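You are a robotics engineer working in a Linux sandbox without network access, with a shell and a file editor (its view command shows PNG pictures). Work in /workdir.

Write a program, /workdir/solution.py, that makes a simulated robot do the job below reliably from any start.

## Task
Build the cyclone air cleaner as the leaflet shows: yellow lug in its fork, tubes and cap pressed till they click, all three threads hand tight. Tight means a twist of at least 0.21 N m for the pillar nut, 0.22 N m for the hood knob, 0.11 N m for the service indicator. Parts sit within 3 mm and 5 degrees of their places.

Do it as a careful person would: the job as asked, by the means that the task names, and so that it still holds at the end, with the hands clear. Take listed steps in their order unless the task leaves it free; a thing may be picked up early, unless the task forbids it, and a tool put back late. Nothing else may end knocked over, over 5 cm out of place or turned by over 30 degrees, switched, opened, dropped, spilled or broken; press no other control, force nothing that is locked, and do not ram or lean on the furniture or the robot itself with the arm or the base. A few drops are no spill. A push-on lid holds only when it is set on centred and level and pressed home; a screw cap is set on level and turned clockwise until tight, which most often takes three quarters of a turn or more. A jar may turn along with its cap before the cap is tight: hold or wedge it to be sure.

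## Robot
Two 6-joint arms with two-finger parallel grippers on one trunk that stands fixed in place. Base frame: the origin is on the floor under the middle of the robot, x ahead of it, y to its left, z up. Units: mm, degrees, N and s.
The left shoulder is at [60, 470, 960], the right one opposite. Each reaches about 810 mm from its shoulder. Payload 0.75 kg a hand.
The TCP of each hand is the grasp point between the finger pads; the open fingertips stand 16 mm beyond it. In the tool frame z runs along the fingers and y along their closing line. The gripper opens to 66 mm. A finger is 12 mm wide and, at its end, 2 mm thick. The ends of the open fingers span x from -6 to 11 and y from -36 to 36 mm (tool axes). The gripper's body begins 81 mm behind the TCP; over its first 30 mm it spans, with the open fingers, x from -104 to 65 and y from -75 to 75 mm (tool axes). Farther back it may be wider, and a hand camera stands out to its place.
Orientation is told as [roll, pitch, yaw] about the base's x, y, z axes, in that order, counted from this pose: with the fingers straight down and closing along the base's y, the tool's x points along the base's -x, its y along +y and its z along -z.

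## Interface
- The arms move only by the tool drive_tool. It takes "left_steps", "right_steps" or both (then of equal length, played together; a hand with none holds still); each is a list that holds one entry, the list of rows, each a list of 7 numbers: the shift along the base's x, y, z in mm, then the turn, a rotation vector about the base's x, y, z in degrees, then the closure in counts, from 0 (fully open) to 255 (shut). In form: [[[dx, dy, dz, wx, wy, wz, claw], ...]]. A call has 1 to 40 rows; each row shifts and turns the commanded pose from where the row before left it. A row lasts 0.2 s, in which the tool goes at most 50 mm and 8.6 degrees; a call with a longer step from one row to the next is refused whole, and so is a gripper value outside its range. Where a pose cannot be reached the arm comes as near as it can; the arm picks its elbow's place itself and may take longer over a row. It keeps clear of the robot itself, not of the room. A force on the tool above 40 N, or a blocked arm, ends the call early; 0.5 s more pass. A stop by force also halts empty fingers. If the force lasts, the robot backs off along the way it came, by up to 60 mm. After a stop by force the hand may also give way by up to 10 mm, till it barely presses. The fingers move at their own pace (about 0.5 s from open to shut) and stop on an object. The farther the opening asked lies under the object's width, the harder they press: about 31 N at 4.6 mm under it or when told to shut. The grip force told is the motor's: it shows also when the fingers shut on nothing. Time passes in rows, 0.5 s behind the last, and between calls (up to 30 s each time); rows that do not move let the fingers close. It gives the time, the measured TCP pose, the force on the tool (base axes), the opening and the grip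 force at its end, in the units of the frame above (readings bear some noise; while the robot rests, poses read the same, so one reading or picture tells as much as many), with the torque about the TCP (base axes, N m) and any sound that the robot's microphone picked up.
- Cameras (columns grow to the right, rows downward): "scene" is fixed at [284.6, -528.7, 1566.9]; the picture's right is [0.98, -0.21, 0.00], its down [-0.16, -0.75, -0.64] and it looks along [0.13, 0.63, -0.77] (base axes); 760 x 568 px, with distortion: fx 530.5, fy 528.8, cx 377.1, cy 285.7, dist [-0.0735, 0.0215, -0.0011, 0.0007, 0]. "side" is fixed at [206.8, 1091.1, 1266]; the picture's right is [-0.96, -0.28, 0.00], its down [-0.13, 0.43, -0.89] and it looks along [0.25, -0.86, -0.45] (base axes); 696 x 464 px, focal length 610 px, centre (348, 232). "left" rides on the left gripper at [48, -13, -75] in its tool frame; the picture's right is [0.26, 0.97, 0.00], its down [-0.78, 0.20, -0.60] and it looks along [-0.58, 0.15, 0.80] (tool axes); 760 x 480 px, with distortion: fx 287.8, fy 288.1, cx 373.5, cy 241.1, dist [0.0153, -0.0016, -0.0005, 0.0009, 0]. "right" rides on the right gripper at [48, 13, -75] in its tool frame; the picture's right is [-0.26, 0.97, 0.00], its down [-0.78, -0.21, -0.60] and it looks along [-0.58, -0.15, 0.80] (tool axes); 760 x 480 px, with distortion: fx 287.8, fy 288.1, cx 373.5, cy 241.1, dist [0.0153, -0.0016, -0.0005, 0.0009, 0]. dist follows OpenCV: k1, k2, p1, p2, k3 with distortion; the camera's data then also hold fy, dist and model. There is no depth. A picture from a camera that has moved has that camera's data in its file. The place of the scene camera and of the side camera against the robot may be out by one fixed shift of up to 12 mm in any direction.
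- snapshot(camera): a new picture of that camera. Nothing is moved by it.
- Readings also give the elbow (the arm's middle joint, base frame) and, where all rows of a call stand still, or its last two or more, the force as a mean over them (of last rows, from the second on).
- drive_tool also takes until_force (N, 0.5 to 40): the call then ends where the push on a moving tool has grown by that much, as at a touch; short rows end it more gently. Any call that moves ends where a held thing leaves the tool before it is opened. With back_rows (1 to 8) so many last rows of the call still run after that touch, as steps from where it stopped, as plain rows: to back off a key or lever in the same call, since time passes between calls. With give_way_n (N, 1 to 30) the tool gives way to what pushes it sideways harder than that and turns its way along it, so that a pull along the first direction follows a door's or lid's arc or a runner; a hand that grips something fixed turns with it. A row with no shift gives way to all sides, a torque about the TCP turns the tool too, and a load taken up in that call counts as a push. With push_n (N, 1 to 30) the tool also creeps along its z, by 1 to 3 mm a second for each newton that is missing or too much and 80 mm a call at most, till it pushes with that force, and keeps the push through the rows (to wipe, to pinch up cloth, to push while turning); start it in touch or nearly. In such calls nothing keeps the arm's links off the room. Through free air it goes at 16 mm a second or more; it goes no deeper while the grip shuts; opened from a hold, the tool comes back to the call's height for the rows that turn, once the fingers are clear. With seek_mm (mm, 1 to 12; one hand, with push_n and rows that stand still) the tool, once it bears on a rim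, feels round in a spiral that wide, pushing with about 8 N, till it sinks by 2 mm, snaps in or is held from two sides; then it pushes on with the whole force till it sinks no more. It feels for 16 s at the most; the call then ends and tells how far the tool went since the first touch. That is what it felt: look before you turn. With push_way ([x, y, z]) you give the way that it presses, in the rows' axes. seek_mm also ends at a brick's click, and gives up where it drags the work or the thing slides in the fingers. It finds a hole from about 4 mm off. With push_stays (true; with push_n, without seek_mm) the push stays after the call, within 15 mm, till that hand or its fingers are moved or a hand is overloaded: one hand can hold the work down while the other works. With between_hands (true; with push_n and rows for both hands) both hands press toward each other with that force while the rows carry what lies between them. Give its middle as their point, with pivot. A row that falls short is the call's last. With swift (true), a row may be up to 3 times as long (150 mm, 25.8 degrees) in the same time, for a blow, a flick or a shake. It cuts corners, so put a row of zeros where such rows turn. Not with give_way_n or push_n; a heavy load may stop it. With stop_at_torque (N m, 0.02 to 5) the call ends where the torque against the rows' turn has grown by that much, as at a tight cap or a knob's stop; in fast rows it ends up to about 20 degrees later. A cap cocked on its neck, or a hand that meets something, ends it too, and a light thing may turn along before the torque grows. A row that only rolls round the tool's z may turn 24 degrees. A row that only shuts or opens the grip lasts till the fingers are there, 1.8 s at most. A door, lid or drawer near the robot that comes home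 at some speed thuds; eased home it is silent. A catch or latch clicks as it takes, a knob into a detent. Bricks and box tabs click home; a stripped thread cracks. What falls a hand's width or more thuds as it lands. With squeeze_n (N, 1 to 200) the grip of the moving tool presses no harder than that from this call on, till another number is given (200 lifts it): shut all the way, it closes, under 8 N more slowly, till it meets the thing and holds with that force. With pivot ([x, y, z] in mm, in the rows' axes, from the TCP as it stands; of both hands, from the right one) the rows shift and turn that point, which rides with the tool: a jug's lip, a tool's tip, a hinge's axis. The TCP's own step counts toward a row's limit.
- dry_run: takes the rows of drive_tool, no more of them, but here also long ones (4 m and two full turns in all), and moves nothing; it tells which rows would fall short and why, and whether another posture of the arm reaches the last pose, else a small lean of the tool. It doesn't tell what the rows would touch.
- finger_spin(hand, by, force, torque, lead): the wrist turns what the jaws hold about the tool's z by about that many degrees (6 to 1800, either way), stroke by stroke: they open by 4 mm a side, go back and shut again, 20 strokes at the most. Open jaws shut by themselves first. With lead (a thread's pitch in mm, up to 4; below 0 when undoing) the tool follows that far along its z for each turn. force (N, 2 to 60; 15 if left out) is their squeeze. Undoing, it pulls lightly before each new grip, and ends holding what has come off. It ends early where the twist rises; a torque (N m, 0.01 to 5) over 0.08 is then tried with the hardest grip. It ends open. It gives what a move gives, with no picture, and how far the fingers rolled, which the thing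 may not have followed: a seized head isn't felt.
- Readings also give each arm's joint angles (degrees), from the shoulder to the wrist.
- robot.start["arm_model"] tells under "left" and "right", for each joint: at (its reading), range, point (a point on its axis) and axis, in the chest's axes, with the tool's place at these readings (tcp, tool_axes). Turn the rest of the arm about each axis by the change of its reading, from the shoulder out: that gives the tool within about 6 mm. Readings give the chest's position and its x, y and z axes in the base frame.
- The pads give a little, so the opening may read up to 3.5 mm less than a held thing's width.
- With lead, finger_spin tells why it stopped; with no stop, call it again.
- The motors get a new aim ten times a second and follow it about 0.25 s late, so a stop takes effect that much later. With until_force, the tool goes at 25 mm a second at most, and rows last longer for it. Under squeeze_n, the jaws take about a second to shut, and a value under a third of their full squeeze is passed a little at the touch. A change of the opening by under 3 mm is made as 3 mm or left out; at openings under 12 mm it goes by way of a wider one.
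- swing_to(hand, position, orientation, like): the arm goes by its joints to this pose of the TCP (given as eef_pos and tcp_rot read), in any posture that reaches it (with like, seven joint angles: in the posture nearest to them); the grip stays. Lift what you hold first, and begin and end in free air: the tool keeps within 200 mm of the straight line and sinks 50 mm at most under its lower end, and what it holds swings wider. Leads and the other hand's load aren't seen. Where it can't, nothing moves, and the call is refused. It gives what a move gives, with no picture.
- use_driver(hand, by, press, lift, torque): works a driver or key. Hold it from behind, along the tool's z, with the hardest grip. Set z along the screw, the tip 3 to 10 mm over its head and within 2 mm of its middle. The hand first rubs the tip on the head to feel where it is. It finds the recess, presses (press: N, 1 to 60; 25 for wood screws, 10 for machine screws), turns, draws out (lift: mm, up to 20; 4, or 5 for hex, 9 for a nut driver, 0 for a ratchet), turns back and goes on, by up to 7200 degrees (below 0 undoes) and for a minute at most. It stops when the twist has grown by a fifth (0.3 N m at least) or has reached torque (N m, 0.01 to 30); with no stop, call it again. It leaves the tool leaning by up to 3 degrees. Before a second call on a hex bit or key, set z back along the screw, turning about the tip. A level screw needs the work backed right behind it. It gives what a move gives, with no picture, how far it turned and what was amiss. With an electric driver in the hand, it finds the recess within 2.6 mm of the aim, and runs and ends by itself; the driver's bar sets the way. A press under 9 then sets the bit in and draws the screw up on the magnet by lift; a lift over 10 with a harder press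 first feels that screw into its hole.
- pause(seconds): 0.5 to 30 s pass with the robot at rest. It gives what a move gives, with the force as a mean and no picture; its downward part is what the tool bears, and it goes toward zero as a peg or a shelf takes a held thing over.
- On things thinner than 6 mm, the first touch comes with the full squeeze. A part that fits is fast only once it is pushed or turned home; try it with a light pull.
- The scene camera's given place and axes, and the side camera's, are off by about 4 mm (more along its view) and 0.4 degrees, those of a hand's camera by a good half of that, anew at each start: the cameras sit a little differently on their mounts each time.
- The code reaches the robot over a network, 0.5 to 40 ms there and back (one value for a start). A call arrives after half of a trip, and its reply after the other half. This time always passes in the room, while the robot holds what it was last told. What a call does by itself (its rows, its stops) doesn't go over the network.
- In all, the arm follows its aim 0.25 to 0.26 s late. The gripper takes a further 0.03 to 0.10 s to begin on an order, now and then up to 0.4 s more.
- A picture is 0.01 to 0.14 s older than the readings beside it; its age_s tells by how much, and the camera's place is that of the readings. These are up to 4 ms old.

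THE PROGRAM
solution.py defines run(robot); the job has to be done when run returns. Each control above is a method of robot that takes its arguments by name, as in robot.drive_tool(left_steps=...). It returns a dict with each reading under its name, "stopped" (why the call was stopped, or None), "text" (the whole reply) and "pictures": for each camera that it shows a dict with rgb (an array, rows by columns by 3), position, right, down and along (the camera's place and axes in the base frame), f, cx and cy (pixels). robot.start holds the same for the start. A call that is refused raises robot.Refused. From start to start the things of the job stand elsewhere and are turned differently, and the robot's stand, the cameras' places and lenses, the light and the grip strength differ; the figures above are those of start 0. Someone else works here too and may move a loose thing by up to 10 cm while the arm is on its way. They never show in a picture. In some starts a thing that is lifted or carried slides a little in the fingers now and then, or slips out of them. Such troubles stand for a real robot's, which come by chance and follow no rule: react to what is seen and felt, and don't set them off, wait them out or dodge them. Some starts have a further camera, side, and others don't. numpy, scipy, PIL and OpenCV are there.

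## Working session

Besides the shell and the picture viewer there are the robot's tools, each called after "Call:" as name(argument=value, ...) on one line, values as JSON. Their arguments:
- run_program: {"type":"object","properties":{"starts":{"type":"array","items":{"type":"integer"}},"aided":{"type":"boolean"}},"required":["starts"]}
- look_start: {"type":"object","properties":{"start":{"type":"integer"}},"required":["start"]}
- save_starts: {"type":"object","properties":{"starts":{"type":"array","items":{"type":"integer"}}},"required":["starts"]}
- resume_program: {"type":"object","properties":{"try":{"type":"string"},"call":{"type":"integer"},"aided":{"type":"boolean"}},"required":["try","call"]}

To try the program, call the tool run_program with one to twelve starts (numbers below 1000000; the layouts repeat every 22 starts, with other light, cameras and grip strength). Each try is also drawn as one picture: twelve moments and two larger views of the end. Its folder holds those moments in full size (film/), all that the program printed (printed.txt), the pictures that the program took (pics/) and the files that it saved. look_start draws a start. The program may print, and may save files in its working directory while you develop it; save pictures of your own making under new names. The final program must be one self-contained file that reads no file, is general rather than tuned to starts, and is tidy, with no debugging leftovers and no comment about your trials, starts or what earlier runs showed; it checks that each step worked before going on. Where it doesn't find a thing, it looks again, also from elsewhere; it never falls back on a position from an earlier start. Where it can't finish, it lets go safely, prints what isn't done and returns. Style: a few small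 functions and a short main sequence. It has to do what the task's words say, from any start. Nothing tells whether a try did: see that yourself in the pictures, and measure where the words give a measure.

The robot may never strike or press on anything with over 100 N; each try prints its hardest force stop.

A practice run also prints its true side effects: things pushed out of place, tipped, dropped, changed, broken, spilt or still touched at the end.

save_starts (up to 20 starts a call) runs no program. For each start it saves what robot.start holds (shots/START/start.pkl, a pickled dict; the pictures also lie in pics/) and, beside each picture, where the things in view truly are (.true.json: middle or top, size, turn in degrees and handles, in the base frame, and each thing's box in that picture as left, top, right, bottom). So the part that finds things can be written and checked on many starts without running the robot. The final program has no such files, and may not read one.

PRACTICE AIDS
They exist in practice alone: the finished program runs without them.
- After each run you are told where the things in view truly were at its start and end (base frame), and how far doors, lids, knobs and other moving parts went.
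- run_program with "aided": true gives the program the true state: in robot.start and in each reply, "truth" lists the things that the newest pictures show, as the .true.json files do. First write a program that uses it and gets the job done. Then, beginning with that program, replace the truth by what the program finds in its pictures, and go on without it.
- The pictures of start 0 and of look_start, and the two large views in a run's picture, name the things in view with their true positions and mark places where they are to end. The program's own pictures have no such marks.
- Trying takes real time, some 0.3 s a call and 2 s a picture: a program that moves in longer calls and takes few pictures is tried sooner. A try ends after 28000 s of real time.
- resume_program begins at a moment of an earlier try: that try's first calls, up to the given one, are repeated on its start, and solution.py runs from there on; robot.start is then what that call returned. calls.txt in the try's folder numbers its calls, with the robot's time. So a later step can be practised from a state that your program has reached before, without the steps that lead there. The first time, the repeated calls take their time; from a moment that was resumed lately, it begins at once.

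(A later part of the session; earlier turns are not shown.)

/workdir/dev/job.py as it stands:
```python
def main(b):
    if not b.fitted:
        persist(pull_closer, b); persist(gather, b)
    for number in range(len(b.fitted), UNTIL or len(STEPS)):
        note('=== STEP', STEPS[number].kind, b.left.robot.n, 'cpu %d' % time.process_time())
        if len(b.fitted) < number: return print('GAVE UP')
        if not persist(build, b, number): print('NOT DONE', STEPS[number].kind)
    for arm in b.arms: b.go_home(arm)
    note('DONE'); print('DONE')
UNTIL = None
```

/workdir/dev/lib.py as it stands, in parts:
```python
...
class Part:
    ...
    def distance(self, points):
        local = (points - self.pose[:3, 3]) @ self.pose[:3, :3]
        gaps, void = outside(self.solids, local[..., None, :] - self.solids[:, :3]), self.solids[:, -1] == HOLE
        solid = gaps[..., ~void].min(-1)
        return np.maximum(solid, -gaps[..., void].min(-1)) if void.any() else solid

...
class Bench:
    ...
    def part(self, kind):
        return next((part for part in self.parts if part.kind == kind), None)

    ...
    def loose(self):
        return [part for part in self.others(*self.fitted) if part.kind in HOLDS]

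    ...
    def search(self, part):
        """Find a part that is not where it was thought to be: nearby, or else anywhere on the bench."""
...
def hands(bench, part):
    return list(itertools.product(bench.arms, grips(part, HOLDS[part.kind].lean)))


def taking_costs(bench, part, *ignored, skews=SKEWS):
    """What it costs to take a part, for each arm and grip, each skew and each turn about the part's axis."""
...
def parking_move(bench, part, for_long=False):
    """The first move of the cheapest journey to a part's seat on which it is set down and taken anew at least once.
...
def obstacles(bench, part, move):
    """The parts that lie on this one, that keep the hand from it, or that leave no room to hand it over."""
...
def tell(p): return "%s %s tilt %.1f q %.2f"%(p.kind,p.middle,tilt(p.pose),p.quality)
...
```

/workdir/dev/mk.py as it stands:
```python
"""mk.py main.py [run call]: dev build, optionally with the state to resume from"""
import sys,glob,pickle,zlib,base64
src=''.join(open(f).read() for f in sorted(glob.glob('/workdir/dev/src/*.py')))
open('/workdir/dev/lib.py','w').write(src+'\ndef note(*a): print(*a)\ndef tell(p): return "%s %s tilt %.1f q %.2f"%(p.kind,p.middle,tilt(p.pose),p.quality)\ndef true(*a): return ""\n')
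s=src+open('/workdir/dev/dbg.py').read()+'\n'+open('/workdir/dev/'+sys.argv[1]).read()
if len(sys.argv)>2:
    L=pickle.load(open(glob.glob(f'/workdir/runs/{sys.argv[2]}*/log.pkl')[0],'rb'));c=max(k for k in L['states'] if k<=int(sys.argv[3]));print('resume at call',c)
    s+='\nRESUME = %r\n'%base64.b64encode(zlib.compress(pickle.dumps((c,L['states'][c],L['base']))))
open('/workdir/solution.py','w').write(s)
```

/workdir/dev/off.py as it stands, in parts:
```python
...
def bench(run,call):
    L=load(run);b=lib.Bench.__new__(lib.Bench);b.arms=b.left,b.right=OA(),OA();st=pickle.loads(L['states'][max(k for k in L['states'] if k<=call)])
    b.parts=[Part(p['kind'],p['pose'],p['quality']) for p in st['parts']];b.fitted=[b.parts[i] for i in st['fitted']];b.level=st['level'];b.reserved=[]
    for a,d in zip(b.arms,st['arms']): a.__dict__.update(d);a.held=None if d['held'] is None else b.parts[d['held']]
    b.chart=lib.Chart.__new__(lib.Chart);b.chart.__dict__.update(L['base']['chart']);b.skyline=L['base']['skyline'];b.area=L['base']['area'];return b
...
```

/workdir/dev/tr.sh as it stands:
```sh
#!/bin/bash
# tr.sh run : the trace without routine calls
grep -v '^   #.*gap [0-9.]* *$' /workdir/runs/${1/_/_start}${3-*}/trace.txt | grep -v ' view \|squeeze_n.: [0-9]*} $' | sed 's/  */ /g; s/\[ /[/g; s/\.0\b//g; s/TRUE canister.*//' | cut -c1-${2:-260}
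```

```bash
cd /workdir/dev; ./tr.sh 045_21 200 | sed -n '1,20p;122,146p'; grep -n -A14 'in hand q 0.33 0.36' /workdir/runs/045_start21*/trace.txt | cut -c1-170; ls /workdir/runs/045_start21*/
```

```text
lug [0.7 -0.7 -1.2 -1.9 -1.7 -0.9]
level 739.7 [-0.8 0. 0. 1.2 0.2 1.7 -0.2 4.3 -0.5 -0.1 -0.1 -0.1] [0.6 0.2 -0.2 -1.1 -1.6 -0.4 0.7 1.3 -1.6 -0.1 0.1 -0. ]
rack [418.7 -98.8 757.2] tilt 0 yaw 0.5 q 0.74
canister [541.5 202.8 793.7] tilt 0 yaw -89.4 q 0.47
head [567.4 492.2 785.7] tilt 0 yaw 105.1 q 0.55
main element [394.5 474.2 781.7] tilt 0 yaw -0 q 0.49
hood [607.1 -65.8 757.7] tilt 0 yaw 0 q 0.71
safety element [406.2 333.2 768.7] tilt 0 yaw 5 q 0.48
cap [586.3 -201.5 747.8] tilt 1.8 yaw -0.1 q 0.67
nut [518.2 -281.7 750.3] tilt 97 yaw 81.1 q 0.43
indicator [321.7 -38.3 753.2] tilt 89.8 yaw -138.6 q 0.55
washer [401.4 -182.4 760.2] tilt 0 yaw -0 q 0.75
knob [457.3 -184.6 768.9] tilt 0.5 yaw -0 q 0.67
tube [686. 99.5 753.3] tilt 90.4 yaw 28.1 q 0.62
tube [452.6 -300. 753.4] tilt 90.7 yaw 4.4 q 0.58
tube [336.4 -272.2 753.2] tilt 90 yaw -65.9 q 0.53
tube [420.6 147.9 753.2] tilt 90 yaw -81 q 0.40
tube [334.6 102.1 753.2] tilt 90 yaw 155.5 q 0.36
tube [321.2 189. 753.2] tilt 89.6 yaw -50.9 q 0.34
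PULL cost 4.2 [-53.6 45. ] sway 0 ['safety element', 'tube']
PARK nut [518.2 -281.7 750.3] tilt 97 yaw 81.1 q 0.43 right cost 9.3 lean 45 skew 0 ends 0 [417.7 11.1 757.7] tilt 0
 hover q 0.53 [1.1 0.2 -0.7] TRUE nut [514, -283, 751] yaw -8 tilt 97
 gap 29.4 grasp off [-0.1 -0.5 -0.1 0.1 0.2 0.1]
in hand q 0.33 0.36 [0.2 0. 0. 0.1 0.2 0.1] [0.4 0.2 -0.5 0.5 1.2 0.5] nut [418.8 12.9 856.6] tilt 1.1 yaw -0.2 q 0.33 TRUE nut [416, 12, 856] yaw 82 tilt 2
 down [0.2 0.7 1.1 -0.4 -0.1 0.2] [-3.3 -4.8 5.3]
FETCH nut [417.9 12.2 812.3] tilt 0.4 yaw 0.2 q 0.43 cost 0.9 lean 0
 hover q 0.03 [1.3 1.5 0.1] TRUE nut [500, -20, 767] yaw 73 tilt 100
SEARCH nut [417.9 12.2 812.3] tilt 0.4 yaw 0.2 q 0.00 TRUE nut [500, -20, 767] yaw 73 tilt 100
SEARCH ALL nut [503.3 -18.7 766. ] tilt 99.8 yaw 164.4 q 0.44
FETCH nut [503.3 -18.7 766. ] tilt 99.8 yaw 164.4 q 0.44 cost inf lean 0
PARK nut [503.3 -18.7 766. ] tilt 99.8 yaw 164.4 q 0.44 left cost 14.8 lean 120 skew 0 ends 0 [426.6 526. 754.2] tilt 97
 hover q 0.33 [0.1 0.2 0.5] TRUE nut [500, -20, 767] yaw 73 tilt 100
 gap 29.4 grasp off [-0.8 -0.3 -0.5 0.3 -0.1 -0. ]
in hand q 0.26 0.33 [0.5 0.6 -0.3 0. -0.1 -0.1] [2.6 0.3 -3.1 0. -0.1 -0.1] nut [403.2 480. 791.7] tilt 97.9 yaw 56.2 q 0.33 TRUE nut [405, 478, 788] yaw -30 tilt 97
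 down [0.5 2.2 5.6 -0.1 -0.1 0.3] [-6. 1.7 16.5]
FETCH nut [400.8 482. 753.4] tilt 97 yaw 59 q 0.44 cost inf lean 0
PARK nut [400.8 482. 753.4] tilt 97 yaw 59 q 0.44 left cost 9.6 lean 60 skew 0 ends 0 [417.7 11.1 757.7] tilt 0
 hover q 0.20 [-0.2 -3.8 -1.1] TRUE nut [401, 477, 751] yaw -30 tilt 97
 gap 29.4 grasp off [0.3 -0.8 0.2 0. -0. -0. ]
#726 swing_to REFUSED it found no way there; nothing moved
refused [16. -6.8 119.3 -47.5 63. -84.9] [70.5 52.9 70.8 -71.2 65.4 116.5]
in hand q 0.26 0.30 [-0.2 0.1 -0.2 -0.1 0.3 0.1] [-2.2 0.4 4.2 -0.2 -2.4 0.2] nut [419.5 11.2 851.7] tilt 2.1 yaw 10 q 0.30 TRUE nut [416, 9, 852] yaw 99 tilt 4
 down [1.1 -0.2 0.2 0.1 -0.2 -0.1] [-1.3 4.6 2.6]
FETCH nut [418.6 10.8 811.4] tilt 0.3 yaw 9.9 q 0.44 cost 1.1 lean 0
 hover q 0.02 [3.6 0. 0.1] TRUE nut [492, -51, 759] yaw 164 tilt 107
639:in hand q 0.33 0.36 [0.2 0.  0.  0.1 0.2 0.1] [ 0.4  0.2 -0.5  0.5  1.2  0.5] nut [418.8  12.9 856.6] tilt 1.1 yaw -0.2 q 0.33 TRUE nut [416.0, 12.0, 856.0] yaw 82.0 
640-   #612 805s drive r 3 [  0.5   0.9 -35. ] p [411.1   1.1 780.8] F [-2. -4.  0.] Mz -0.1 gap 29.4  
641-   #613 806s drive r 3 [  0.6  -3.3 -11. ] p [411.3   1.5 775.8] F [-3. -5.  5.] Mz -0.05 gap 29.4  
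642-  down [ 0.2  0.7  1.1 -0.4 -0.1  0.2] [-3.3 -4.8  5.3]
643-   #614 808s drive r 1 [0. 0. 0.] p [411.3   1.5 775.9] F [-0. -1.  0.] Mz 0.05 gap 41.3  
644-   #615 809s drive r 4 [-38.1   3.6  52. ] p [375.6   2.8 810.4] F [ 3.  5. -3.] Mz 0.06 gap 41.3  
645-   #616 810s drive r 1 [0. 0. 0.] p [375.1   0.8 810.3] F [ 2.  4. -2.] Mz -0.04 gap 66.1  
646-FETCH nut [417.9  12.2 812.3] tilt 0.4 yaw 0.2 q 0.43 cost 0.9 lean 0
647-   #617 812s swing r p [ 266.9 -518.4 1080.4] F [ 2. -0. -0.] Mz -0.03 gap 66.1  
648-   #618 814s swing l p [ 321.1  531.3 1267.6] F [-2. -0. -4.] Mz 0.04 gap 65.5  
649-   #619 816s swing l p [414.8   9.9 895.8] F [-4.  6. -0.] Mz 0.0 gap 65.5  
650-   #620 817s swing l p [418.6   6.5 850.9] F [ 0. -1.  1.] Mz -0.01 gap 65.5  
651-   #622 view 96
652-  hover q 0.03 [1.3 1.5 0.1] TRUE nut [500.0, -20.0, 767.0] yaw 73.0 tilt 100
653-   #623 820s swing l p [280.   31.4 937.4] F [ 1. -4. -0.] Mz 0.02 gap 65.5  
calls.txt
film
film.png
log.pkl
pics
printed.txt
solution.py
texts.txt
trace.txt
```

```bash
cd /workdir/dev; cat rv.py; export OMP_NUM_THREADS=1 OPENBLAS_NUM_THREADS=1; python mk.py job.py; python rv.py 045_21 95 96 97 98; grep -h -A9 '^PARK nut' /workdir/runs/04[345]*/trace.txt >/dev/null; for r in /workdir/runs/04[2345]*; do n=$(basename $r); echo "== $n"; grep -h '^PARK nut\|hover.*TRUE nut' $r/trace.txt | sed 's/  */ /g' | cut -c1-150 | head -4; done
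```

```text
"""rv.py run n[:kind[:half]] ... : show logged views (whole, or zoomed on a part with its believed outline)"""
from sv import *
def load(run):
    return pickle.load(open(glob.glob(f'/workdir/runs/{run}*/log.pkl' if '_' not in run else f'/workdir/runs/{run.replace("_","_start")}/log.pkl')[0],'rb'))
def get(L,n):
    r=L['views'][n];a=FA(r['name']);a.read=r['read'];a.gap=r['gap'];a.error=r['error']
    st=r['state'] or next(x['state'] for x in L['views'] if x['state']);st=pickle.loads(st);d=st['arms'][r['name']=='right'];a.gain=d['gain'];a.error=d['error']
    v=lib.View(a,dict(r['pic'],rgb=cv2.imdecode(r['pic']['rgb'],1)));P=[Part(p['kind'],p['pose'],p['quality']) for p in st['parts']]
    v.held=None
    if d['held'] is not None: v.held=P[d['held']];v.held.pose=v.tool@d['grasp']
    v.truth=r['truth'];v.level=st['level'];return v,P
if __name__=='__main__':
    L=load(sys.argv[1]);ims=[]
    for a in sys.argv[2:]:
        n,*k=a.split(':');v,P=get(L,int(n))
        if not k: ims.append(lab(v.rgb.copy(),a));continue
        p=min([p for p in P if p.kind.startswith(k[0].rstrip('-'))],key=lambda p:norm(p.middle-apply(v.tool,[0,0,30])[0]));h=float(k[1]) if k[1:] else p.size*1.5
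        ims.append(lab(zoom(v,p.middle,h) if k[0].endswith('-') else show(p,v,[o for o in P if o is not p],h),a))
    if any(i.shape!=ims[0].shape for i in ims): ims=[cv2.resize(i,(570,360)) if i.shape[1]>500 else cv2.copyMakeBorder(cv2.resize(i,(360,360)),0,0,0,210,0) for i in ims]
    sheet(ims,min(len(ims),2 if ims[0].shape[1]>500 else 3))
== 042_start1
== 043_start1
== 044_start0
PARK nut [ 623.4 -176. 749.4] tilt 98.1 yaw 127.2 q 0.52 right cost 14.9 lean 105 skew 0 ends 0 [389.8 -39.7 770.6] tilt 97
 hover q 0.46 [-1.2 -0.8 -0.8] TRUE nut [621.0, -179.0, 751.0] yaw -130.0 tilt 97
PARK nut [417. 7.5 768.3] tilt 96.6 yaw -62.8 q 0.52 left cost 8.3 lean 60 skew 0 ends 0 [416.4 10.3 756.1] tilt 0
 hover q 0.45 [ 0.2 0.3 -1.1] TRUE nut [416.0, 5.0, 768.0] yaw -26.0 tilt 97
== 044_start2
PARK nut [ 339.1 -135.1 751. ] tilt 97.3 yaw 92.9 q 0.45 left cost 17.0 lean 120 skew 0 ends 0 [342.8 544.3 754.9] tilt 97
 hover q 0.51 [ 0.3 1.1 -1.5] TRUE nut [331.0, -132.0, 750.0] yaw -142.0 tilt 97
PARK nut [358. 482.9 751.9] tilt 98.2 yaw 106.2 q 0.40 left cost 10.9 lean 90 skew 0 ends 0 [433.4 470. 754.9] tilt 97
 hover q 0.37 [-0.2 0.3 -0.7] TRUE nut [348.0, 485.0, 751.0] yaw -161.0 tilt 97
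== 044_start3
PARK nut [ 497.8 -299.3 750.1] tilt 98.1 yaw -105.0 q 0.38 right cost 16.1 lean 105 skew 0 ends 0 [ 471.3 -103.6 771.3] tilt 97
 hover q 0.29 [-0.9 -0.3 -1.2] TRUE nut [502.0, -293.0, 751.0] yaw 2.0 tilt 97
PARK nut [462.9 -50.4 767.4] tilt 96.8 yaw -76.3 q 0.38 left cost 10.6 lean 60 skew 0 ends 0 [424. 624. 738.8] tilt 0
 hover q 0.07 [-6.5 -1.2 0.1] TRUE nut [443.0, -45.0, 769.0] yaw 176.0 tilt 97
== 044_start4
PARK nut [ 327.1 -304. 751.1] tilt 97.0 yaw 30.8 q 0.34 right cost 14.0 lean 120 skew 0 ends 0 [402.8 55.7 755.1] tilt 97
 hover q 0.34 [1.1 0.6 0.2] TRUE nut [329.0, -300.0, 749.0] yaw -92.0 tilt 99
PARK nut [413.5 109.8 752.7] tilt 96.4 yaw -97.6 q 0.34 left cost 6.7 lean 38 skew 0 ends 0 [340. 708. 740.6] tilt 0
 hover q 0.09 [-1.3 1.4 -0.2] TRUE nut [399.0, 117.0, 751.0] yaw 161.0 tilt 97
== 044_start5
PARK nut [ 509.5 -217.6 752.9] tilt 99.0 yaw -74.1 q 0.39 right cost 18.7 lean 135 skew 0 ends 0 [510.8 31.7 755.3] tilt 97
 hover q 0.43 [ 0.2 -1.1 -1.5] TRUE nut [501.0, -223.0, 750.0] yaw 49.0 tilt 97
PARK nut [521.4 85.9 751.7] tilt 96.4 yaw -98.0 q 0.39 left cost 11.8 lean 75 skew 0 ends 0 [337.4 506. 755.3] tilt 97
 hover q 0.08 [-7.6 2.7 0.1] TRUE nut [509.0, 81.0, 751.0] yaw 152.0 tilt 97
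== 044_start8
PARK nut [309.6 -7.2 752.6] tilt 96.8 yaw 76.9 q 0.40 left cost 10.9 lean 90 skew 0 ends 0 [421.4 494. 756.5] tilt 97
 hover q 0.23 [0.9 1.9 0.1] TRUE nut [313.0, -2.0, 751.0] yaw -166.0 tilt 97
PARK nut [449.2 541.5 753.8] tilt 97.0 yaw -118.1 q 0.40 left cost 6.0 lean 38 skew 0 ends 0 [472. 576. 742.] tilt 0
 hover q 0.45 [-1.3 0.8 -0.4] TRUE nut [444.0, 547.0, 751.0] yaw 8.0 tilt 97
== 045_start10
PARK nut [408.2 143.4 751.6] tilt 97.2 yaw -133.5 q 0.45 left cost 14.3 lean 90 skew 0 ends 0 [486.8 511.7 755.5] tilt 97
 hover q 0.35 [-0.9 0.4 -0.4] TRUE nut [399.0, 142.0, 751.0] yaw 119.0 tilt 97
PARK nut [494.9 563.7 750.5] tilt 97.2 yaw -103.5 q 0.45 left cost 6.9 lean 38 skew 0 ends 0 [484. 516. 741.] tilt 0
 hover q 0.03 [ -2.4 -55.5 0.3] TRUE nut [477.0, 564.0, 751.0] yaw 160.0 tilt 97
== 045_start11
PARK nut [ 449.6 -182.1 753.6] tilt 98.5 yaw -83.5 q 0.43 right cost 30.7 lean 135 skew 0 ends 0 [318.8 163.7 756.3] tilt 97
 hover q 0.53 [-0.3 -1.8 -1.4] TRUE nut [447.0, -185.0, 750.0] yaw 38.0 tilt 97
PARK nut [328.1 218. 752.1] tilt 96.7 yaw -27.5 q 0.43 left cost 12.9 lean 105 skew 0 ends 0 [366.8 403.7 756.3] tilt 97
 hover q 0.33 [0.4 3.7 0.4] TRUE nut [330.0, 219.0, 751.0] yaw 137.0 tilt 97
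== 045_start12
PARK nut [ 447.6 -150.7 803.6] tilt 0.3 yaw -0.0 q 0.36 right cost 7.1 lean 10 skew 0 ends 0 [416.6 8.9 756.9] tilt 0
 hover q 0.44 [-3.2 -1. 0.6] TRUE nut [447.0, -150.0, 803.0] yaw -90.0 tilt 0
 hover q 0.48 [ 1. -1. 0.2] TRUE nut [416.0, 11.0, 811.0] yaw -70.0 tilt 0
== 045_start13
PARK nut [ 407.6 -306. 752.9] tilt 98.1 yaw 45.1 q 0.38 right cost 15.9 lean 45 skew 0 ends 0 [411.4 7.3 759.5] tilt 0
 hover q 0.45 [-2.5 -2.2 -0.7] TRUE nut [412.0, -303.0, 751.0] yaw -171.0 tilt 97
 hover q 0.03 [ 0.6 -1.8 0. ] TRUE nut [483.0, -52.0, 761.0] yaw -110.0 tilt 109
PARK nut [480.4 -55.2 761.2] tilt 107.4 yaw 138.2 q 0.33 left cost 14.1 lean 135 skew 0 ends 0 [378.8 652.3 756. ] tilt 97
== 045_start14
PARK nut [598. -78.3 752.8] tilt 98.3 yaw -74.3 q 0.53 right cost 24.6 lean 120 skew 0 ends 0 [442.9 -12. 755.7] tilt 97
 hover q 0.64 [-0.7 -1.3 -1. ] TRUE nut [598.0, -76.0, 751.0] yaw -168.0 tilt 97
PARK nut [496.7 -11.4 752.6] tilt 96.8 yaw 108.1 q 0.53 left cost 12.3 lean 105 skew 0 ends 0 [510.8 439.7 755.7] tilt 97
 hover q 0.33 [ 2.2 -2.9 -0.2] TRUE nut [497.0, -14.0, 751.0] yaw 47.0 tilt 97
== 045_start17
PARK nut [287.4 -98.1 752.7] tilt 98.6 yaw -99.5 q 0.46 left cost 17.9 lean 60 skew 0 ends 0 [469.2 583.7 755.5] tilt 97
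 hover q 0.49 [ 2.7 3.7 -0.5] TRUE nut [281.0, -101.0, 751.0] yaw 156.0 tilt 97
PARK nut [459.7 635.8 750.8] tilt 97.3 yaw -81.2 q 0.46 left cost 6.9 lean 38 skew 0 ends 0 [364. 588. 740.9] tilt 0
 hover q 0.53 [ 1.1 -0.8 -0.6] TRUE nut [465.0, 630.0, 751.0] yaw 174.0 tilt 97
== 045_start19
PARK nut [ 473.1 -364.7 759. ] tilt 85.6 yaw 114.2 q 0.43 right cost 9.2 lean 52 skew 0 ends 0 [412. 72. 740.] tilt 0
 hover q 0.41 [-1.5 1.3 -0.2] TRUE nut [476.0, -361.0, 760.0] yaw -71.0 tilt 85
 hover q 0.32 [ 2.4 2.1 -0.1] TRUE nut [414.0, 77.0, 793.0] yaw -161.0 tilt 0
== 045_start2
PARK nut [ 339. -134.6 751.3] tilt 97.8 yaw 93.0 q 0.45 left cost 19.2 lean 120 skew 0 ends 0 [486.8 499.7 754.7] tilt 97
 hover q 0.49 [ 0.9 0.7 -2. ] TRUE nut [331.0, -132.0, 750.0] yaw -142.0 tilt 97
PARK nut [498. 553.1 751.1] tilt 96.7 yaw -43.4 q 0.45 left cost 6.5 lean 38 skew 0 ends 0 [388. 456. 740.2] tilt 0
 hover q 0.54 [2.7 0. 0.3] TRUE nut [490.0, 555.0, 751.0] yaw 25.0 tilt 97
== 045_start21
PARK nut [ 518.2 -281.7 750.3] tilt 97.0 yaw 81.1 q 0.43 right cost 9.3 lean 45 skew 0 ends 0 [417.7 11.1 757.7] tilt 0
 hover q 0.53 [ 1.1 0.2 -0.7] TRUE nut [514.0, -283.0, 751.0] yaw -8.0 tilt 97
 hover q 0.03 [1.3 1.5 0.1] TRUE nut [500.0, -20.0, 767.0] yaw 73.0 tilt 100
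PARK nut [503.3 -18.7 766. ] tilt 99.8 yaw 164.4 q 0.44 left cost 14.8 lean 120 skew 0 ends 0 [426.6 526. 754.2] tilt 97
== 045_start6
PARK nut [441.6 57.6 752.3] tilt 96.9 yaw -179.6 q 0.37 left cost 35.1 lean 105 skew 0 ends 0 [325.2 559.7 756.1] tilt 97
 hover q 0.30 [ 0.7 -3. 0. ] TRUE nut [442.0, 58.0, 752.0] yaw -69.0 tilt 95
PARK nut [316.4 610.2 748.1] tilt 97.0 yaw -152.0 q 0.37 left cost 9.5 lean 60 skew 0 ends 0 [364.2 8.1 759.6] tilt 0
 hover q 0.40 [-1.2 -0.8 0.4] TRUE nut [311.0, 610.0, 751.0] yaw 21.0 tilt 97
== 045_start7
PARK nut [346.9 40.9 752.6] tilt 97.5 yaw -106.0 q 0.50 left cost 17.9 lean 38 skew 0 ends 0 [472. 468. 741.8] tilt 0
 hover q 0.53 [1.8 1.9 1.4] TRUE nut [346.0, 36.0, 751.0] yaw 74.0 tilt 97
 hover q 0.42 [-0.7 -1.7 -1.9] TRUE nut [481.0, 457.0, 793.0] yaw 69.0 tilt 0
== 045_start9
PARK nut [ 443.5 -215.8 748.2] tilt 98.8 yaw -105.0 q 0.40 right cost 28.6 lean 135 skew 0 ends 0 [409.4 122. 754.9] tilt 97
 hover q 0.50 [-0. -1.2 1. ] TRUE nut [449.0, -212.0, 750.0] yaw 154.0 tilt 97
PARK nut [437.5 169.1 750.3] tilt 96.5 yaw -47.3 q 0.40 left cost 12.0 lean 90 skew 0 ends 0 [421.2 571.7 754.9] tilt 97
 hover q 0.16 [-4.6 5. -0.4] TRUE nut [433.0, 179.0, 751.0] yaw 146.0 tilt 97
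```

View /workdir/v/a.png

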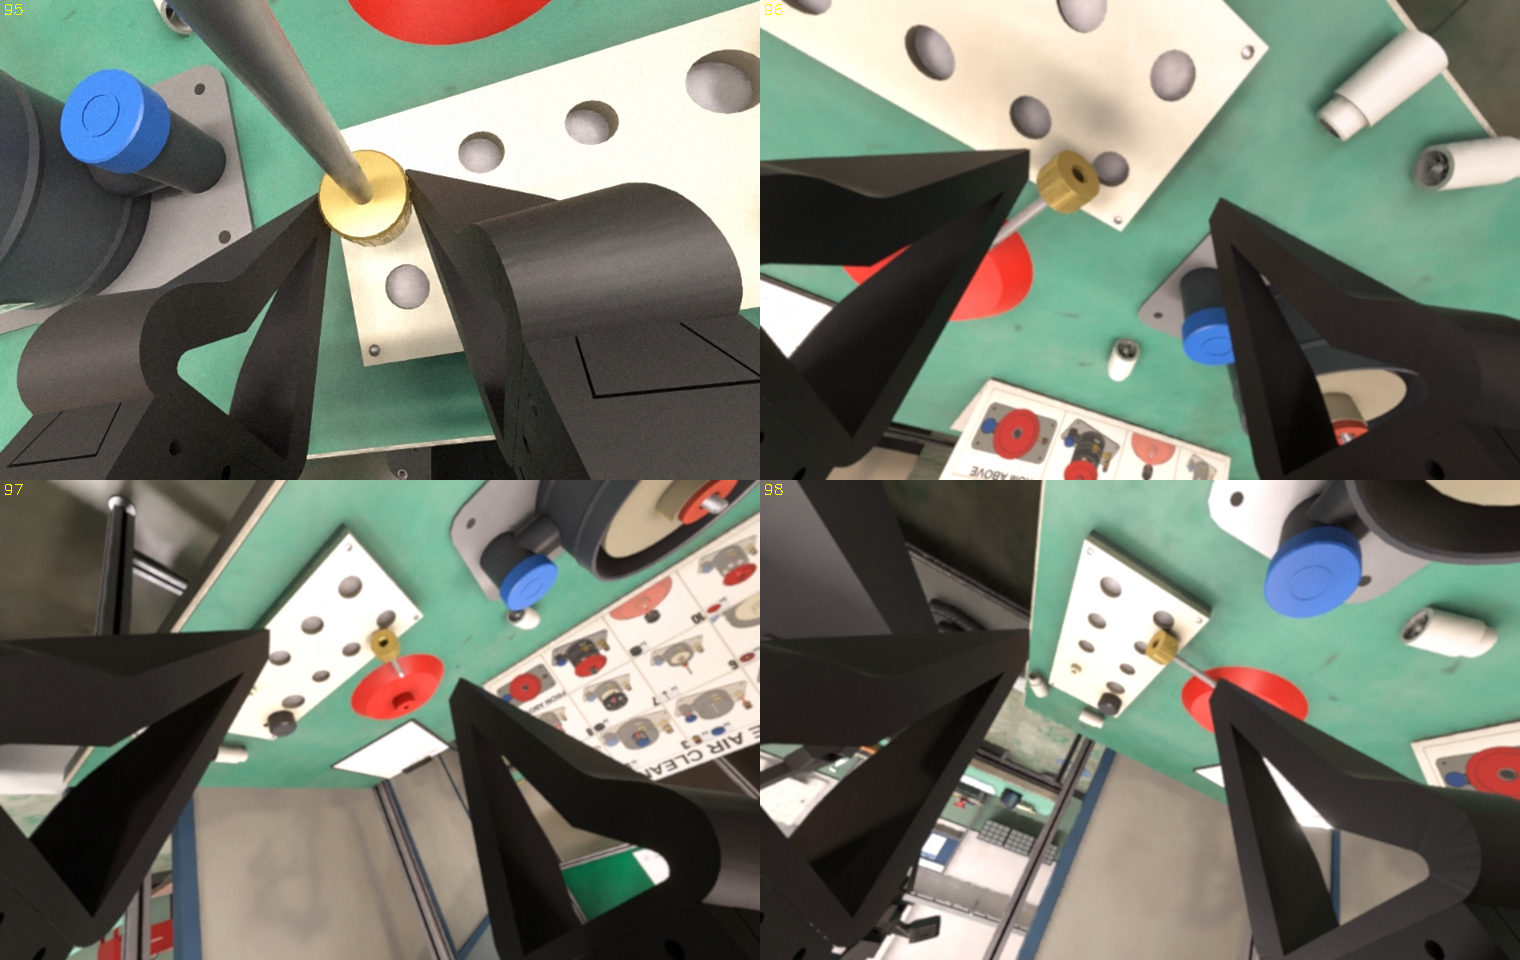

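```bash
cd /workdir/dev; cat > t_nut.py <<'E'
import glob,re
for f in sorted(glob.glob('/workdir/runs/04*/trace.txt')):
    L=[re.sub(' +',' ',l.strip()) for l in open(f)]
    for i,l in enumerate(L):
        if l.startswith('PARK nut') and l.endswith('tilt 0'):
            j=next((k for k in range(i+1,len(L)) if L[k].startswith(('down','PARK','FETCH','TROUBLE'))),None)
            if j and L[j].startswith('down'):
                k=next(k for k in range(j,len(L)) if L[k].startswith('hover'))
                sw=[re.search(r'p (\[.*?\])',x).group(1) for x in L[j:k] if 'swing l' in x]
                print(f.split('/')[3],l[l.index('q 0')+7:].replace('skew 0 ends 0',''),'|',L[k][:12],L[k][-8:],'|',*sw)
E
python t_nut.py
```

```text
041_start1 left cost 6.0 lean 38  [352. 204. 739.3] tilt 0 | hover q 0.38 0 tilt 0 | [356.1 201.9 815.7]
044_start0 left cost 8.3 lean 60  [416.4 10.3 756.1] tilt 0 | hover q 0.43 0 tilt 0 | [416.9 10.6 829. ]
044_start3 left cost 11.1 lean 60  [424. 624. 738.8] tilt 0 | hover q 0.52 0 tilt 0 | [412.8 674.9 890.2] [426.5 630.1 997.8] [428.9 630.5 827.1]
044_start4 left cost 7.0 lean 38  [340. 708. 740.6] tilt 0 | hover q 0.47 0 tilt 0 | [337.2 711.2 819. ]
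044_start5 left cost 6.3 lean 38  [496. 528. 740.7] tilt 0 | hover q 0.41 0 tilt 0 | [503. 519.6 998.8] [504.4 522.3 829.3]
044_start8 left cost 6.0 lean 38  [472. 576. 742.] tilt 0 | hover q 0.41 0 tilt 0 | [487.7 614.3 840.8] [472.1 582.5 815.3]
045_start10 left cost 6.4 lean 38  [484. 516. 741.] tilt 0 | hover q 0.38 0 tilt 0 | [492.5 551.7 908.3] [480.8 512.7 927. ] [482.5 514.6 827.7]
045_start11 left cost 8.4 lean 38  [364. 492. 741.8] tilt 0 | hover q 0.47 0 tilt 0 | [372.1 485.5 999.1] [372.7 488.6 825. ]
045_start11 left cost 8.6 lean 38  [364. 492. 741.8] tilt 0 | hover q 0.45 0 tilt 0 | [371.6 486.9 928.4] [372.8 489.1 824.2]
045_start12 right cost 7.1 lean 10  [416.6 8.9 756.9] tilt 0 | hover q 0.48 0 tilt 0 | [414.8 15.1 847.7]
045_start13 right cost 15.9 lean 45  [411.4 7.3 759.5] tilt 0 | hover q 0.03 tilt 109 | [ 324.5 531.3 1267.4] [416.6 8.9 896.2] [420.2 5.9 851.3]
045_start13 left cost 8.7 lean 38  [508. 600. 741.5] tilt 0 | hover q 0.46 0 tilt 0 | [516. 602.6 996.9] [517.7 603.9 830.7]
045_start14 left cost 6.5 lean 38  [532. 456. 741.2] tilt 0 | hover q 0.48 0 tilt 0 | [536.8 459.9 925.4] [539. 460. 829.]
045_start17 left cost 8.4 lean 38  [364. 588. 740.9] tilt 0 | hover q 0.40 0 tilt 0 | [369.9 591. 927.7] [373.1 589. 825.3]
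045_start19 right cost 9.2 lean 52  [412. 72. 740.] tilt 0 | hover q 0.32 0 tilt 0 | [ 266.9 518. 1191.2] [409.8 75.3 876.5] [413.2 71.7 830.6]
045_start2 left cost 6.5 lean 38  [388. 456. 740.2] tilt 0 | hover q 0.41 0 tilt 0 | [383.4 460.9 999.2] [384.5 459.6 825.5]
045_start21 right cost 9.3 lean 45  [417.7 11.1 757.7] tilt 0 | hover q 0.03 tilt 100 | [ 321.1 531.3 1267.6] [414.8 9.9 895.8] [418.6 6.5 850.9]
045_start21 left cost 9.6 lean 60  [417.7 11.1 757.7] tilt 0 | hover q 0.02 tilt 107 | [411.4 6.1 843.8]
045_start6 left cost 9.5 lean 60  [364.2 8.1 759.6] tilt 0 | hover q 0.48 0 tilt 0 | [366.3 12.9 827.4]
045_start7 left cost 17.9 lean 38  [472. 468. 741.8] tilt 0 | hover q 0.42 0 tilt 0 | [ 487.4 456.7 1000.3] [488.9 460. 831.6]
045_start9 left cost 7.3 lean 38  [364. 108. 740.4] tilt 0 | hover q 0.32 0 tilt 0 | [369.5 108.6 813.7]
```

```bash
cd /workdir/dev; cat off.py; grep -n -B3 '^FETCH nut' /workdir/runs/045_start21/trace.txt | grep '#' | sed -n '22,26p' | cut -c1-60
```

```text
"""offline robot: swings are perfect"""
from rv import *
class OA(lib.Arm):
    quiet=False
    def __init__(s,n='left'):
        s.name=n;s.side=1 if n=='right' else -1;s.error=np.zeros(12);s.gain=np.ones(3);s.held=None;s.grasp=None;s.gap=66;s.load=0
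        s.home=lib.inverse(s.side,lib.outward(s.side,(270,-520*s.side,1080)))[0];s.read=s.home
    def swing(s,q):
        if not s.quiet: print('swing',s.name,q,lib.forward(s.side,q)[:3,3])
        s.read=q-s.offset
def bench(run,call):
    L=load(run);b=lib.Bench.__new__(lib.Bench);b.arms=b.left,b.right=OA(),OA();st=pickle.loads(L['states'][max(k for k in L['states'] if k<=call)])
    b.parts=[Part(p['kind'],p['pose'],p['quality']) for p in st['parts']];b.fitted=[b.parts[i] for i in st['fitted']];b.level=st['level'];b.reserved=[]
    for a,d in zip(b.arms,st['arms']): a.__dict__.update(d);a.held=None if d['held'] is None else b.parts[d['held']]
    b.chart=lib.Chart.__new__(lib.Chart);b.chart.__dict__.update(L['base']['chart']);b.skyline=L['base']['skyline'];b.area=L['base']['area'];return b
def cached(i):
    P,lev,ch,sky,E=pickle.load(open(f'/workdir/dev/cache/{i}.pkl','rb'));b=lib.Bench.__new__(lib.Bench);b.arms=b.left,b.right=OA('left'),OA('right')
    b.parts=[Part(*p) for p in P];b.fitted=[];b.reserved=[];b.level=lev;b.chart=lib.Chart.__new__(lib.Chart);b.chart.__dict__.update(ch);b.skyline=sky
    for p in b.parts: lib.grounded(p,lev)
    b.chart.clutter=lambda k:np.uint8(sky>0);b.map_out()
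    return b
817-   #805 view 143
827-   #817 view 147
837-   #827 1213s swing r p [ 548.3 -147.   963.4] F [-5. -2
838-   #829 view 151
847-   #839 1248s swing r p [ 548.2 -147.4  963.2] F [-5. -2
```

```bash
cd /workdir/dev; export OMP_NUM_THREADS=1 OPENBLAS_NUM_THREADS=1; cat > t_x.py <<'E'
from off import *
b=bench('045_21',830);p=b.part('nut')
for q in b.loose(): print(lib.tell(q), 'dist %.0f'%q.distance(p.middle))
t=lib.taking_costs(b,p);H=lib.hands(b,p)
def sh(t): print([(a.name[0],int(round(np.degrees(np.arctan2(-g[0,2],-g[2,2])))),round(c,1)) for (a,g),c in zip(H,t.min((1,2))) if np.isfinite(c)])
sh(t)
for k in ('hood','rack','canister'): print(k);sh(lib.taking_costs(b,p,b.part(k)))
m=lib.parking_move(b,p);print(m.cost)
print([o.kind for o in lib.obstacles(b,p,m)])
m=lib.parking_move(b,b.part('hood'),True);print(m.cost,m.arm.name,m.goal[:3,3])
b.parts.remove(b.part('hood'));m=lib.parking_move(b,p);print(m.cost)
E
python t_x.py
```

```text
head [567.42 492.23 785.73] tilt 0.0 q 0.55 dist 476
hood [607.15 -65.8  757.73] tilt 0.0 q 0.71 dist 3
nut [533.24 -52.59 750.26] tilt 97.0 q 0.41 dist -3
knob [ 591.45 -239.24  749.92] tilt 0.2 q 0.67 dist 120
tube [628.12 139.45 753.26] tilt 90.2 q 0.55 dist 135
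tube [ 452.59 -299.98  753.43] tilt 90.7 q 0.58 dist 216
tube [ 336.37 -272.19  753.16] tilt 90.0 q 0.53 dist 249
tube [338.76 587.17 753.85] tilt 90.5 q 0.40 dist 474
tube [334.58 102.11 753.17] tilt 90.0 q 0.36 dist 186
tube [321.25 188.95 753.23] tilt 89.6 q 0.34 dist 298
[]
hood
[('r', 45, np.float64(6.2)), ('r', 52, np.float64(1.6)), ('r', 60, np.float64(1.5)), ('r', -60, np.float64(9.4)), ('r', -75, np.float64(3.4)), ('r', 75, np.float64(3.8))]
rack
[('r', 60, np.float64(17.4))]
canister
[]
inf
['hood']
15.220152684589145 right [ 640.   -120.    739.73]
12.873262929720791
```

```bash
cd /workdir/dev; ./tr.sh 045_7 190 | sed -n '/STEP tube/,$p' | grep -v '^ lowered\|^in hand\|follow\|^ gap\|^ down' | head -90
```

```text
=== STEP tube 857 cpu 189
FETCH tube [326.7 587. 753.9] tilt 90.5 yaw -134.1 q 0.52 cost 2.4 lean 52
 hover q 0.52 [0.2 0. -1.3] TRUE tube [334, 579, 752] yaw -31 tilt 90
 #905 1088s drive l 6 [-0.9 1.6 -4.9] p [468. 296.3 900.9] F [-2. 1. 23.] Mz -0.11 gap 23.9 {'heard': 'snap'}
 pressed 38 [-2.1 1.3 22.6] -1.6 snap
SEATED? tube [456.1 299. 879.5] tilt 0.1 yaw 107.6 q 0.58 [-0.6 -0.1 0.7 -0.1 -0. 0. ] TRUE tube [459, 290, 877] yaw 84 tilt 0
=== STEP tube 916 cpu 191
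FETCH tube [313.7 -313. 756.3] tilt 92.7 yaw 113.2 q 0.40 cost inf lean 0
PARK tube [313.7 -313. 756.3] tilt 92.7 yaw 113.2 q 0.40 right cost 7.5 lean 75 skew 0 ends 0 [387.5 91.9 755.3] tilt 90
 hover q 0.42 [1. -0.7 -2.5] TRUE tube [306, -317, 752] yaw -151 tilt 90
FETCH tube [376.1 72.3 754.2] tilt 90.1 yaw 49.4 q 0.40 cost 2.7 lean 60
 hover q 0.64 [1.8 3.1 1. ] TRUE tube [376, 67, 752] yaw 149 tilt 90
 #967 1164s drive l 6 [-1.6 -0.3 -5.1] p [417.6 252.3 874.7] F [-2. 2. 19.] Mz 0.02 gap 23.9 {'heard': 'snap'}
 pressed 32 [-2.2 1.6 19. ] -1.3 snap
SEATED? tube [425.8 264.1 880. ] tilt 0 yaw 107.4 q 0.52 [-0.1 -0.4 1.2 0. 0. 0. ] TRUE tube [428, 255, 877] yaw 47 tilt 0
=== STEP tube 978 cpu 195
FETCH tube [406.1 -312.2 755.3] tilt 89.3 yaw -15 q 0.46 cost inf lean 0
PARK tube [406.1 -312.2 755.3] tilt 89.3 yaw -15 q 0.46 right cost 8.7 lean 75 skew 0 ends 0 [387.5 91.9 755.3] tilt 90
 hover q 0.56 [-0. -0.1 -1.1] TRUE tube [397, -318, 753] yaw -130 tilt 90
FETCH tube [375.7 71.8 755.5] tilt 89.7 yaw -80.2 q 0.46 cost 2.6 lean 60
 hover q 0.64 [-3.1 5.8 -0.1] TRUE tube [371, 69, 752] yaw 150 tilt 90
 #1023 1234s drive l 6 [-1.4 -0. -5.5] p [433.7 207.1 874.6] F [-1. 1. 19.] Mz 0.07 gap 23.9 {'heard': 'snap'}
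 pressed 32 [-1.1 0.9 18.8] -1.1 snap
SEATED? tube [441.4 219.5 880. ] tilt 0.1 yaw 107.2 q 0.57 [1.6 -1.3 1.3 -0.1 0. 0. ] TRUE tube [442, 210, 877] yaw -90 tilt 0
=== STEP tube 1035 cpu 200
FETCH tube [530.2 -247.2 754.9] tilt 100.2 yaw 56.8 q 0.44 cost inf lean 0
PARK tube [530.2 -247.2 754.9] tilt 100.2 yaw 56.8 q 0.44 right cost 8.2 lean 75 skew 0 ends 0 [387.5 91.9 755.3] tilt 90
 hover q 0.36 [0.1 0.6 -1.1] TRUE tube [522, -257, 752] yaw -40 tilt 90
FETCH tube [377.6 72.1 755.7] tilt 90.2 yaw 36.1 q 0.44 cost 5.7 lean 60
 hover q 0.39 [1.7 3.7 -0.1] TRUE tube [376, 65, 752] yaw -32 tilt 90
#1065 swing_to REFUSED it found no way there; nothing moved
refused [63.4 54.7 53. -27.5 91. 132. ] [50. 44.8 52.1 -50.9 107. -63.4]
TROUBLE the tube does not go in
#1185 swing_to REFUSED it found no way there; nothing moved
refused [50.1 47.6 30.4 -59.1 114.3 -79.3] [0.2 36.9 78.7 -29.7 50. 82.4]
FETCH tube [618.2 564.5 753.9] tilt 90.1 yaw 113.9 q 0.44 cost 4.1 lean 38
 hover q 0.53 [3.3 3.7 -0.4] TRUE tube [622, 547, 752] yaw -32 tilt 90
#1208 swing_to REFUSED it found no way there; nothing moved
refused [5.8 41.7 87.3 -66.8 48. 119.3] [43.9 36.2 30.4 -36.8 114.3 -72.4]
 pressed 50 [-1.8 1.1 31.7] -0.5 
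SEATED? tube [488.4 211. 880.2] tilt 0.1 yaw 107.4 q 0.50 [3.1 0.9 1.4 -0.1 0. -0. ] TRUE tube [489, 201, 889] yaw -125 tilt 180
 pressed 56 [-0.1 -0.3 34.8] -0.5 
TROUBLE the tube has not clicked
SEATED? tube [484.9 208. 879.1] tilt 0 yaw 107.3 q 0.16 [0.2 -1.3 0.3 -0. -0. -0. ] TRUE tube [442, 210, 877] yaw -90 tilt 0
SEATED? tube [485.3 209.3 880.6] tilt 0.1 yaw 107.6 q 0.11 [-0.2 -0.5 1.8 -0.1 0.1 0. ] TRUE tube [442, 210, 877] yaw -90 tilt 0
FETCH tube [488.4 211. 878.8] tilt 0 yaw 107.4 q 0.00 cost 0.2 lean 0
 hover q 0.21 [2.3 0.5 -0. ] TRUE tube [490, 201, 913] yaw -133 tilt 178
SEARCH tube [427.5 263.5 892.8] tilt 169.5 yaw -180 q 0.41 TRUE tube [428, 254, 877] yaw 48 tilt 0
FETCH tube [427.5 263.5 892.8] tilt 169.5 yaw -180 q 0.41 cost 20 lean 90
PARK tube [427.5 263.5 892.8] tilt 169.5 yaw -180 q 0.41 left cost 11 lean 135 skew 0 ends 0 [452. 517.3 755.3] tilt 90
 hover q 0.15 [1.7 3.8 0.2] TRUE tube [429, 257, 877] yaw 46 tilt 0
 #1311 1600s swing l p [390.1 261.2 1095.4] F [-2. 2. -2.] Mz 0.04 gap 66.1 {'heard': 'thud, thud, thud, thud'}
SEARCH tube [440.8 221.6 891.1] tilt 178.7 yaw -175.3 q 0.49 TRUE tube [442, 212, 877] yaw -92 tilt 0
FETCH tube [440.8 221.6 891.1] tilt 178.7 yaw -175.3 q 0.49 cost 15.2 lean 90
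PARK tube [440.8 221.6 891.1] tilt 178.7 yaw -175.3 q 0.49 left cost 9.9 lean 135 skew 0 ends 0 [452. 517.3 755.3] tilt 90
 hover q 0.25 [0.1 -2. -1.2] TRUE tube [442, 212, 877] yaw -92 tilt 0
 #1340 1663s swing l p [454.4 531.8 847.3] F [1. -0. -4.] Mz -0.07 gap 23.9 {'stopped': 'stopped (left hand): the force on the tool passed its limit at 58 N (the readings are from after the 
 #1343 1666s drive l 4 [-11.1 4.6 -49.3] p [449.4 536.8 814.7] F [0. -1. 0.] Mz 0 gap 23.9 {'heard': 'pop'}
FETCH tube [443.7 542.1 798.4] tilt 88.8 yaw 10.9 q 0.49 cost 3.5 lean 38
 hover q 0.02 [-0.3 1.7 -0.1] TRUE tube [457, 524, 752] yaw -122 tilt 90
SEARCH tube [382.2 -36.8 788.2] tilt 11.1 yaw 0.7 q 0.41 TRUE tube [457, -319, 752] yaw -20 tilt 90
FETCH tube [382.2 -36.8 788.2] tilt 11.1 yaw 0.7 q 0.41 cost 1.6 lean 20
 hover q 0.18 [2. 2.1 0. ] TRUE tube [457, -319, 752] yaw -20 tilt 90
SEARCH tube [451. 120.4 761.2] tilt 63.5 yaw 79.1 q 0.27 TRUE tube [457, 524, 752] yaw -122 tilt 90
SEARCH ALL tube [450.7 533.6 755.2] tilt 90 yaw 152.5 q 0.48
FETCH tube [450.7 533.6 755.2] tilt 90 yaw 152.5 q 0.48 cost 4.8 lean 52
 hover q 0.65 [1. -0.4 -2.1] TRUE tube [457, 524, 752] yaw -122 tilt 90
TROUBLE the tube missed its seat
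FETCH tube [447.1 540.3 749.8] tilt 90.5 yaw -157 q 0.48 cost 4.9 lean 52
 hover q 0.54 [0. -0.3 1.4] TRUE tube [454, 531, 752] yaw -71 tilt 90
TROUBLE the tube missed its seat
FETCH tube [445.2 539. 753.1] tilt 90.8 yaw -143.7 q 0.48 cost 4.8 lean 52
 hover q 0.58 [-0.7 -0.2 -0.1] TRUE tube [450, 529, 752] yaw -71 tilt 90
TROUBLE the tube missed its seat
FETCH tube [446.7 540.2 753.7] tilt 90.4 yaw -162.6 q 0.48 cost 4.7 lean 52
 hover q 0.57 [-0.4 -0.2 -0.4] TRUE tube [452, 530, 752] yaw -71 tilt 90
TROUBLE the tube missed its seat
FETCH tube [445.8 539. 753.6] tilt 90.8 yaw -166.2 q 0.48 cost 4.8 lean 52
 hover q 0.57 [-0.2 -0.3 -0.4] TRUE tube [451, 529, 752] yaw -71 tilt 90
TROUBLE the tube missed its seat
=== STEP tube 1640 cpu 458
```

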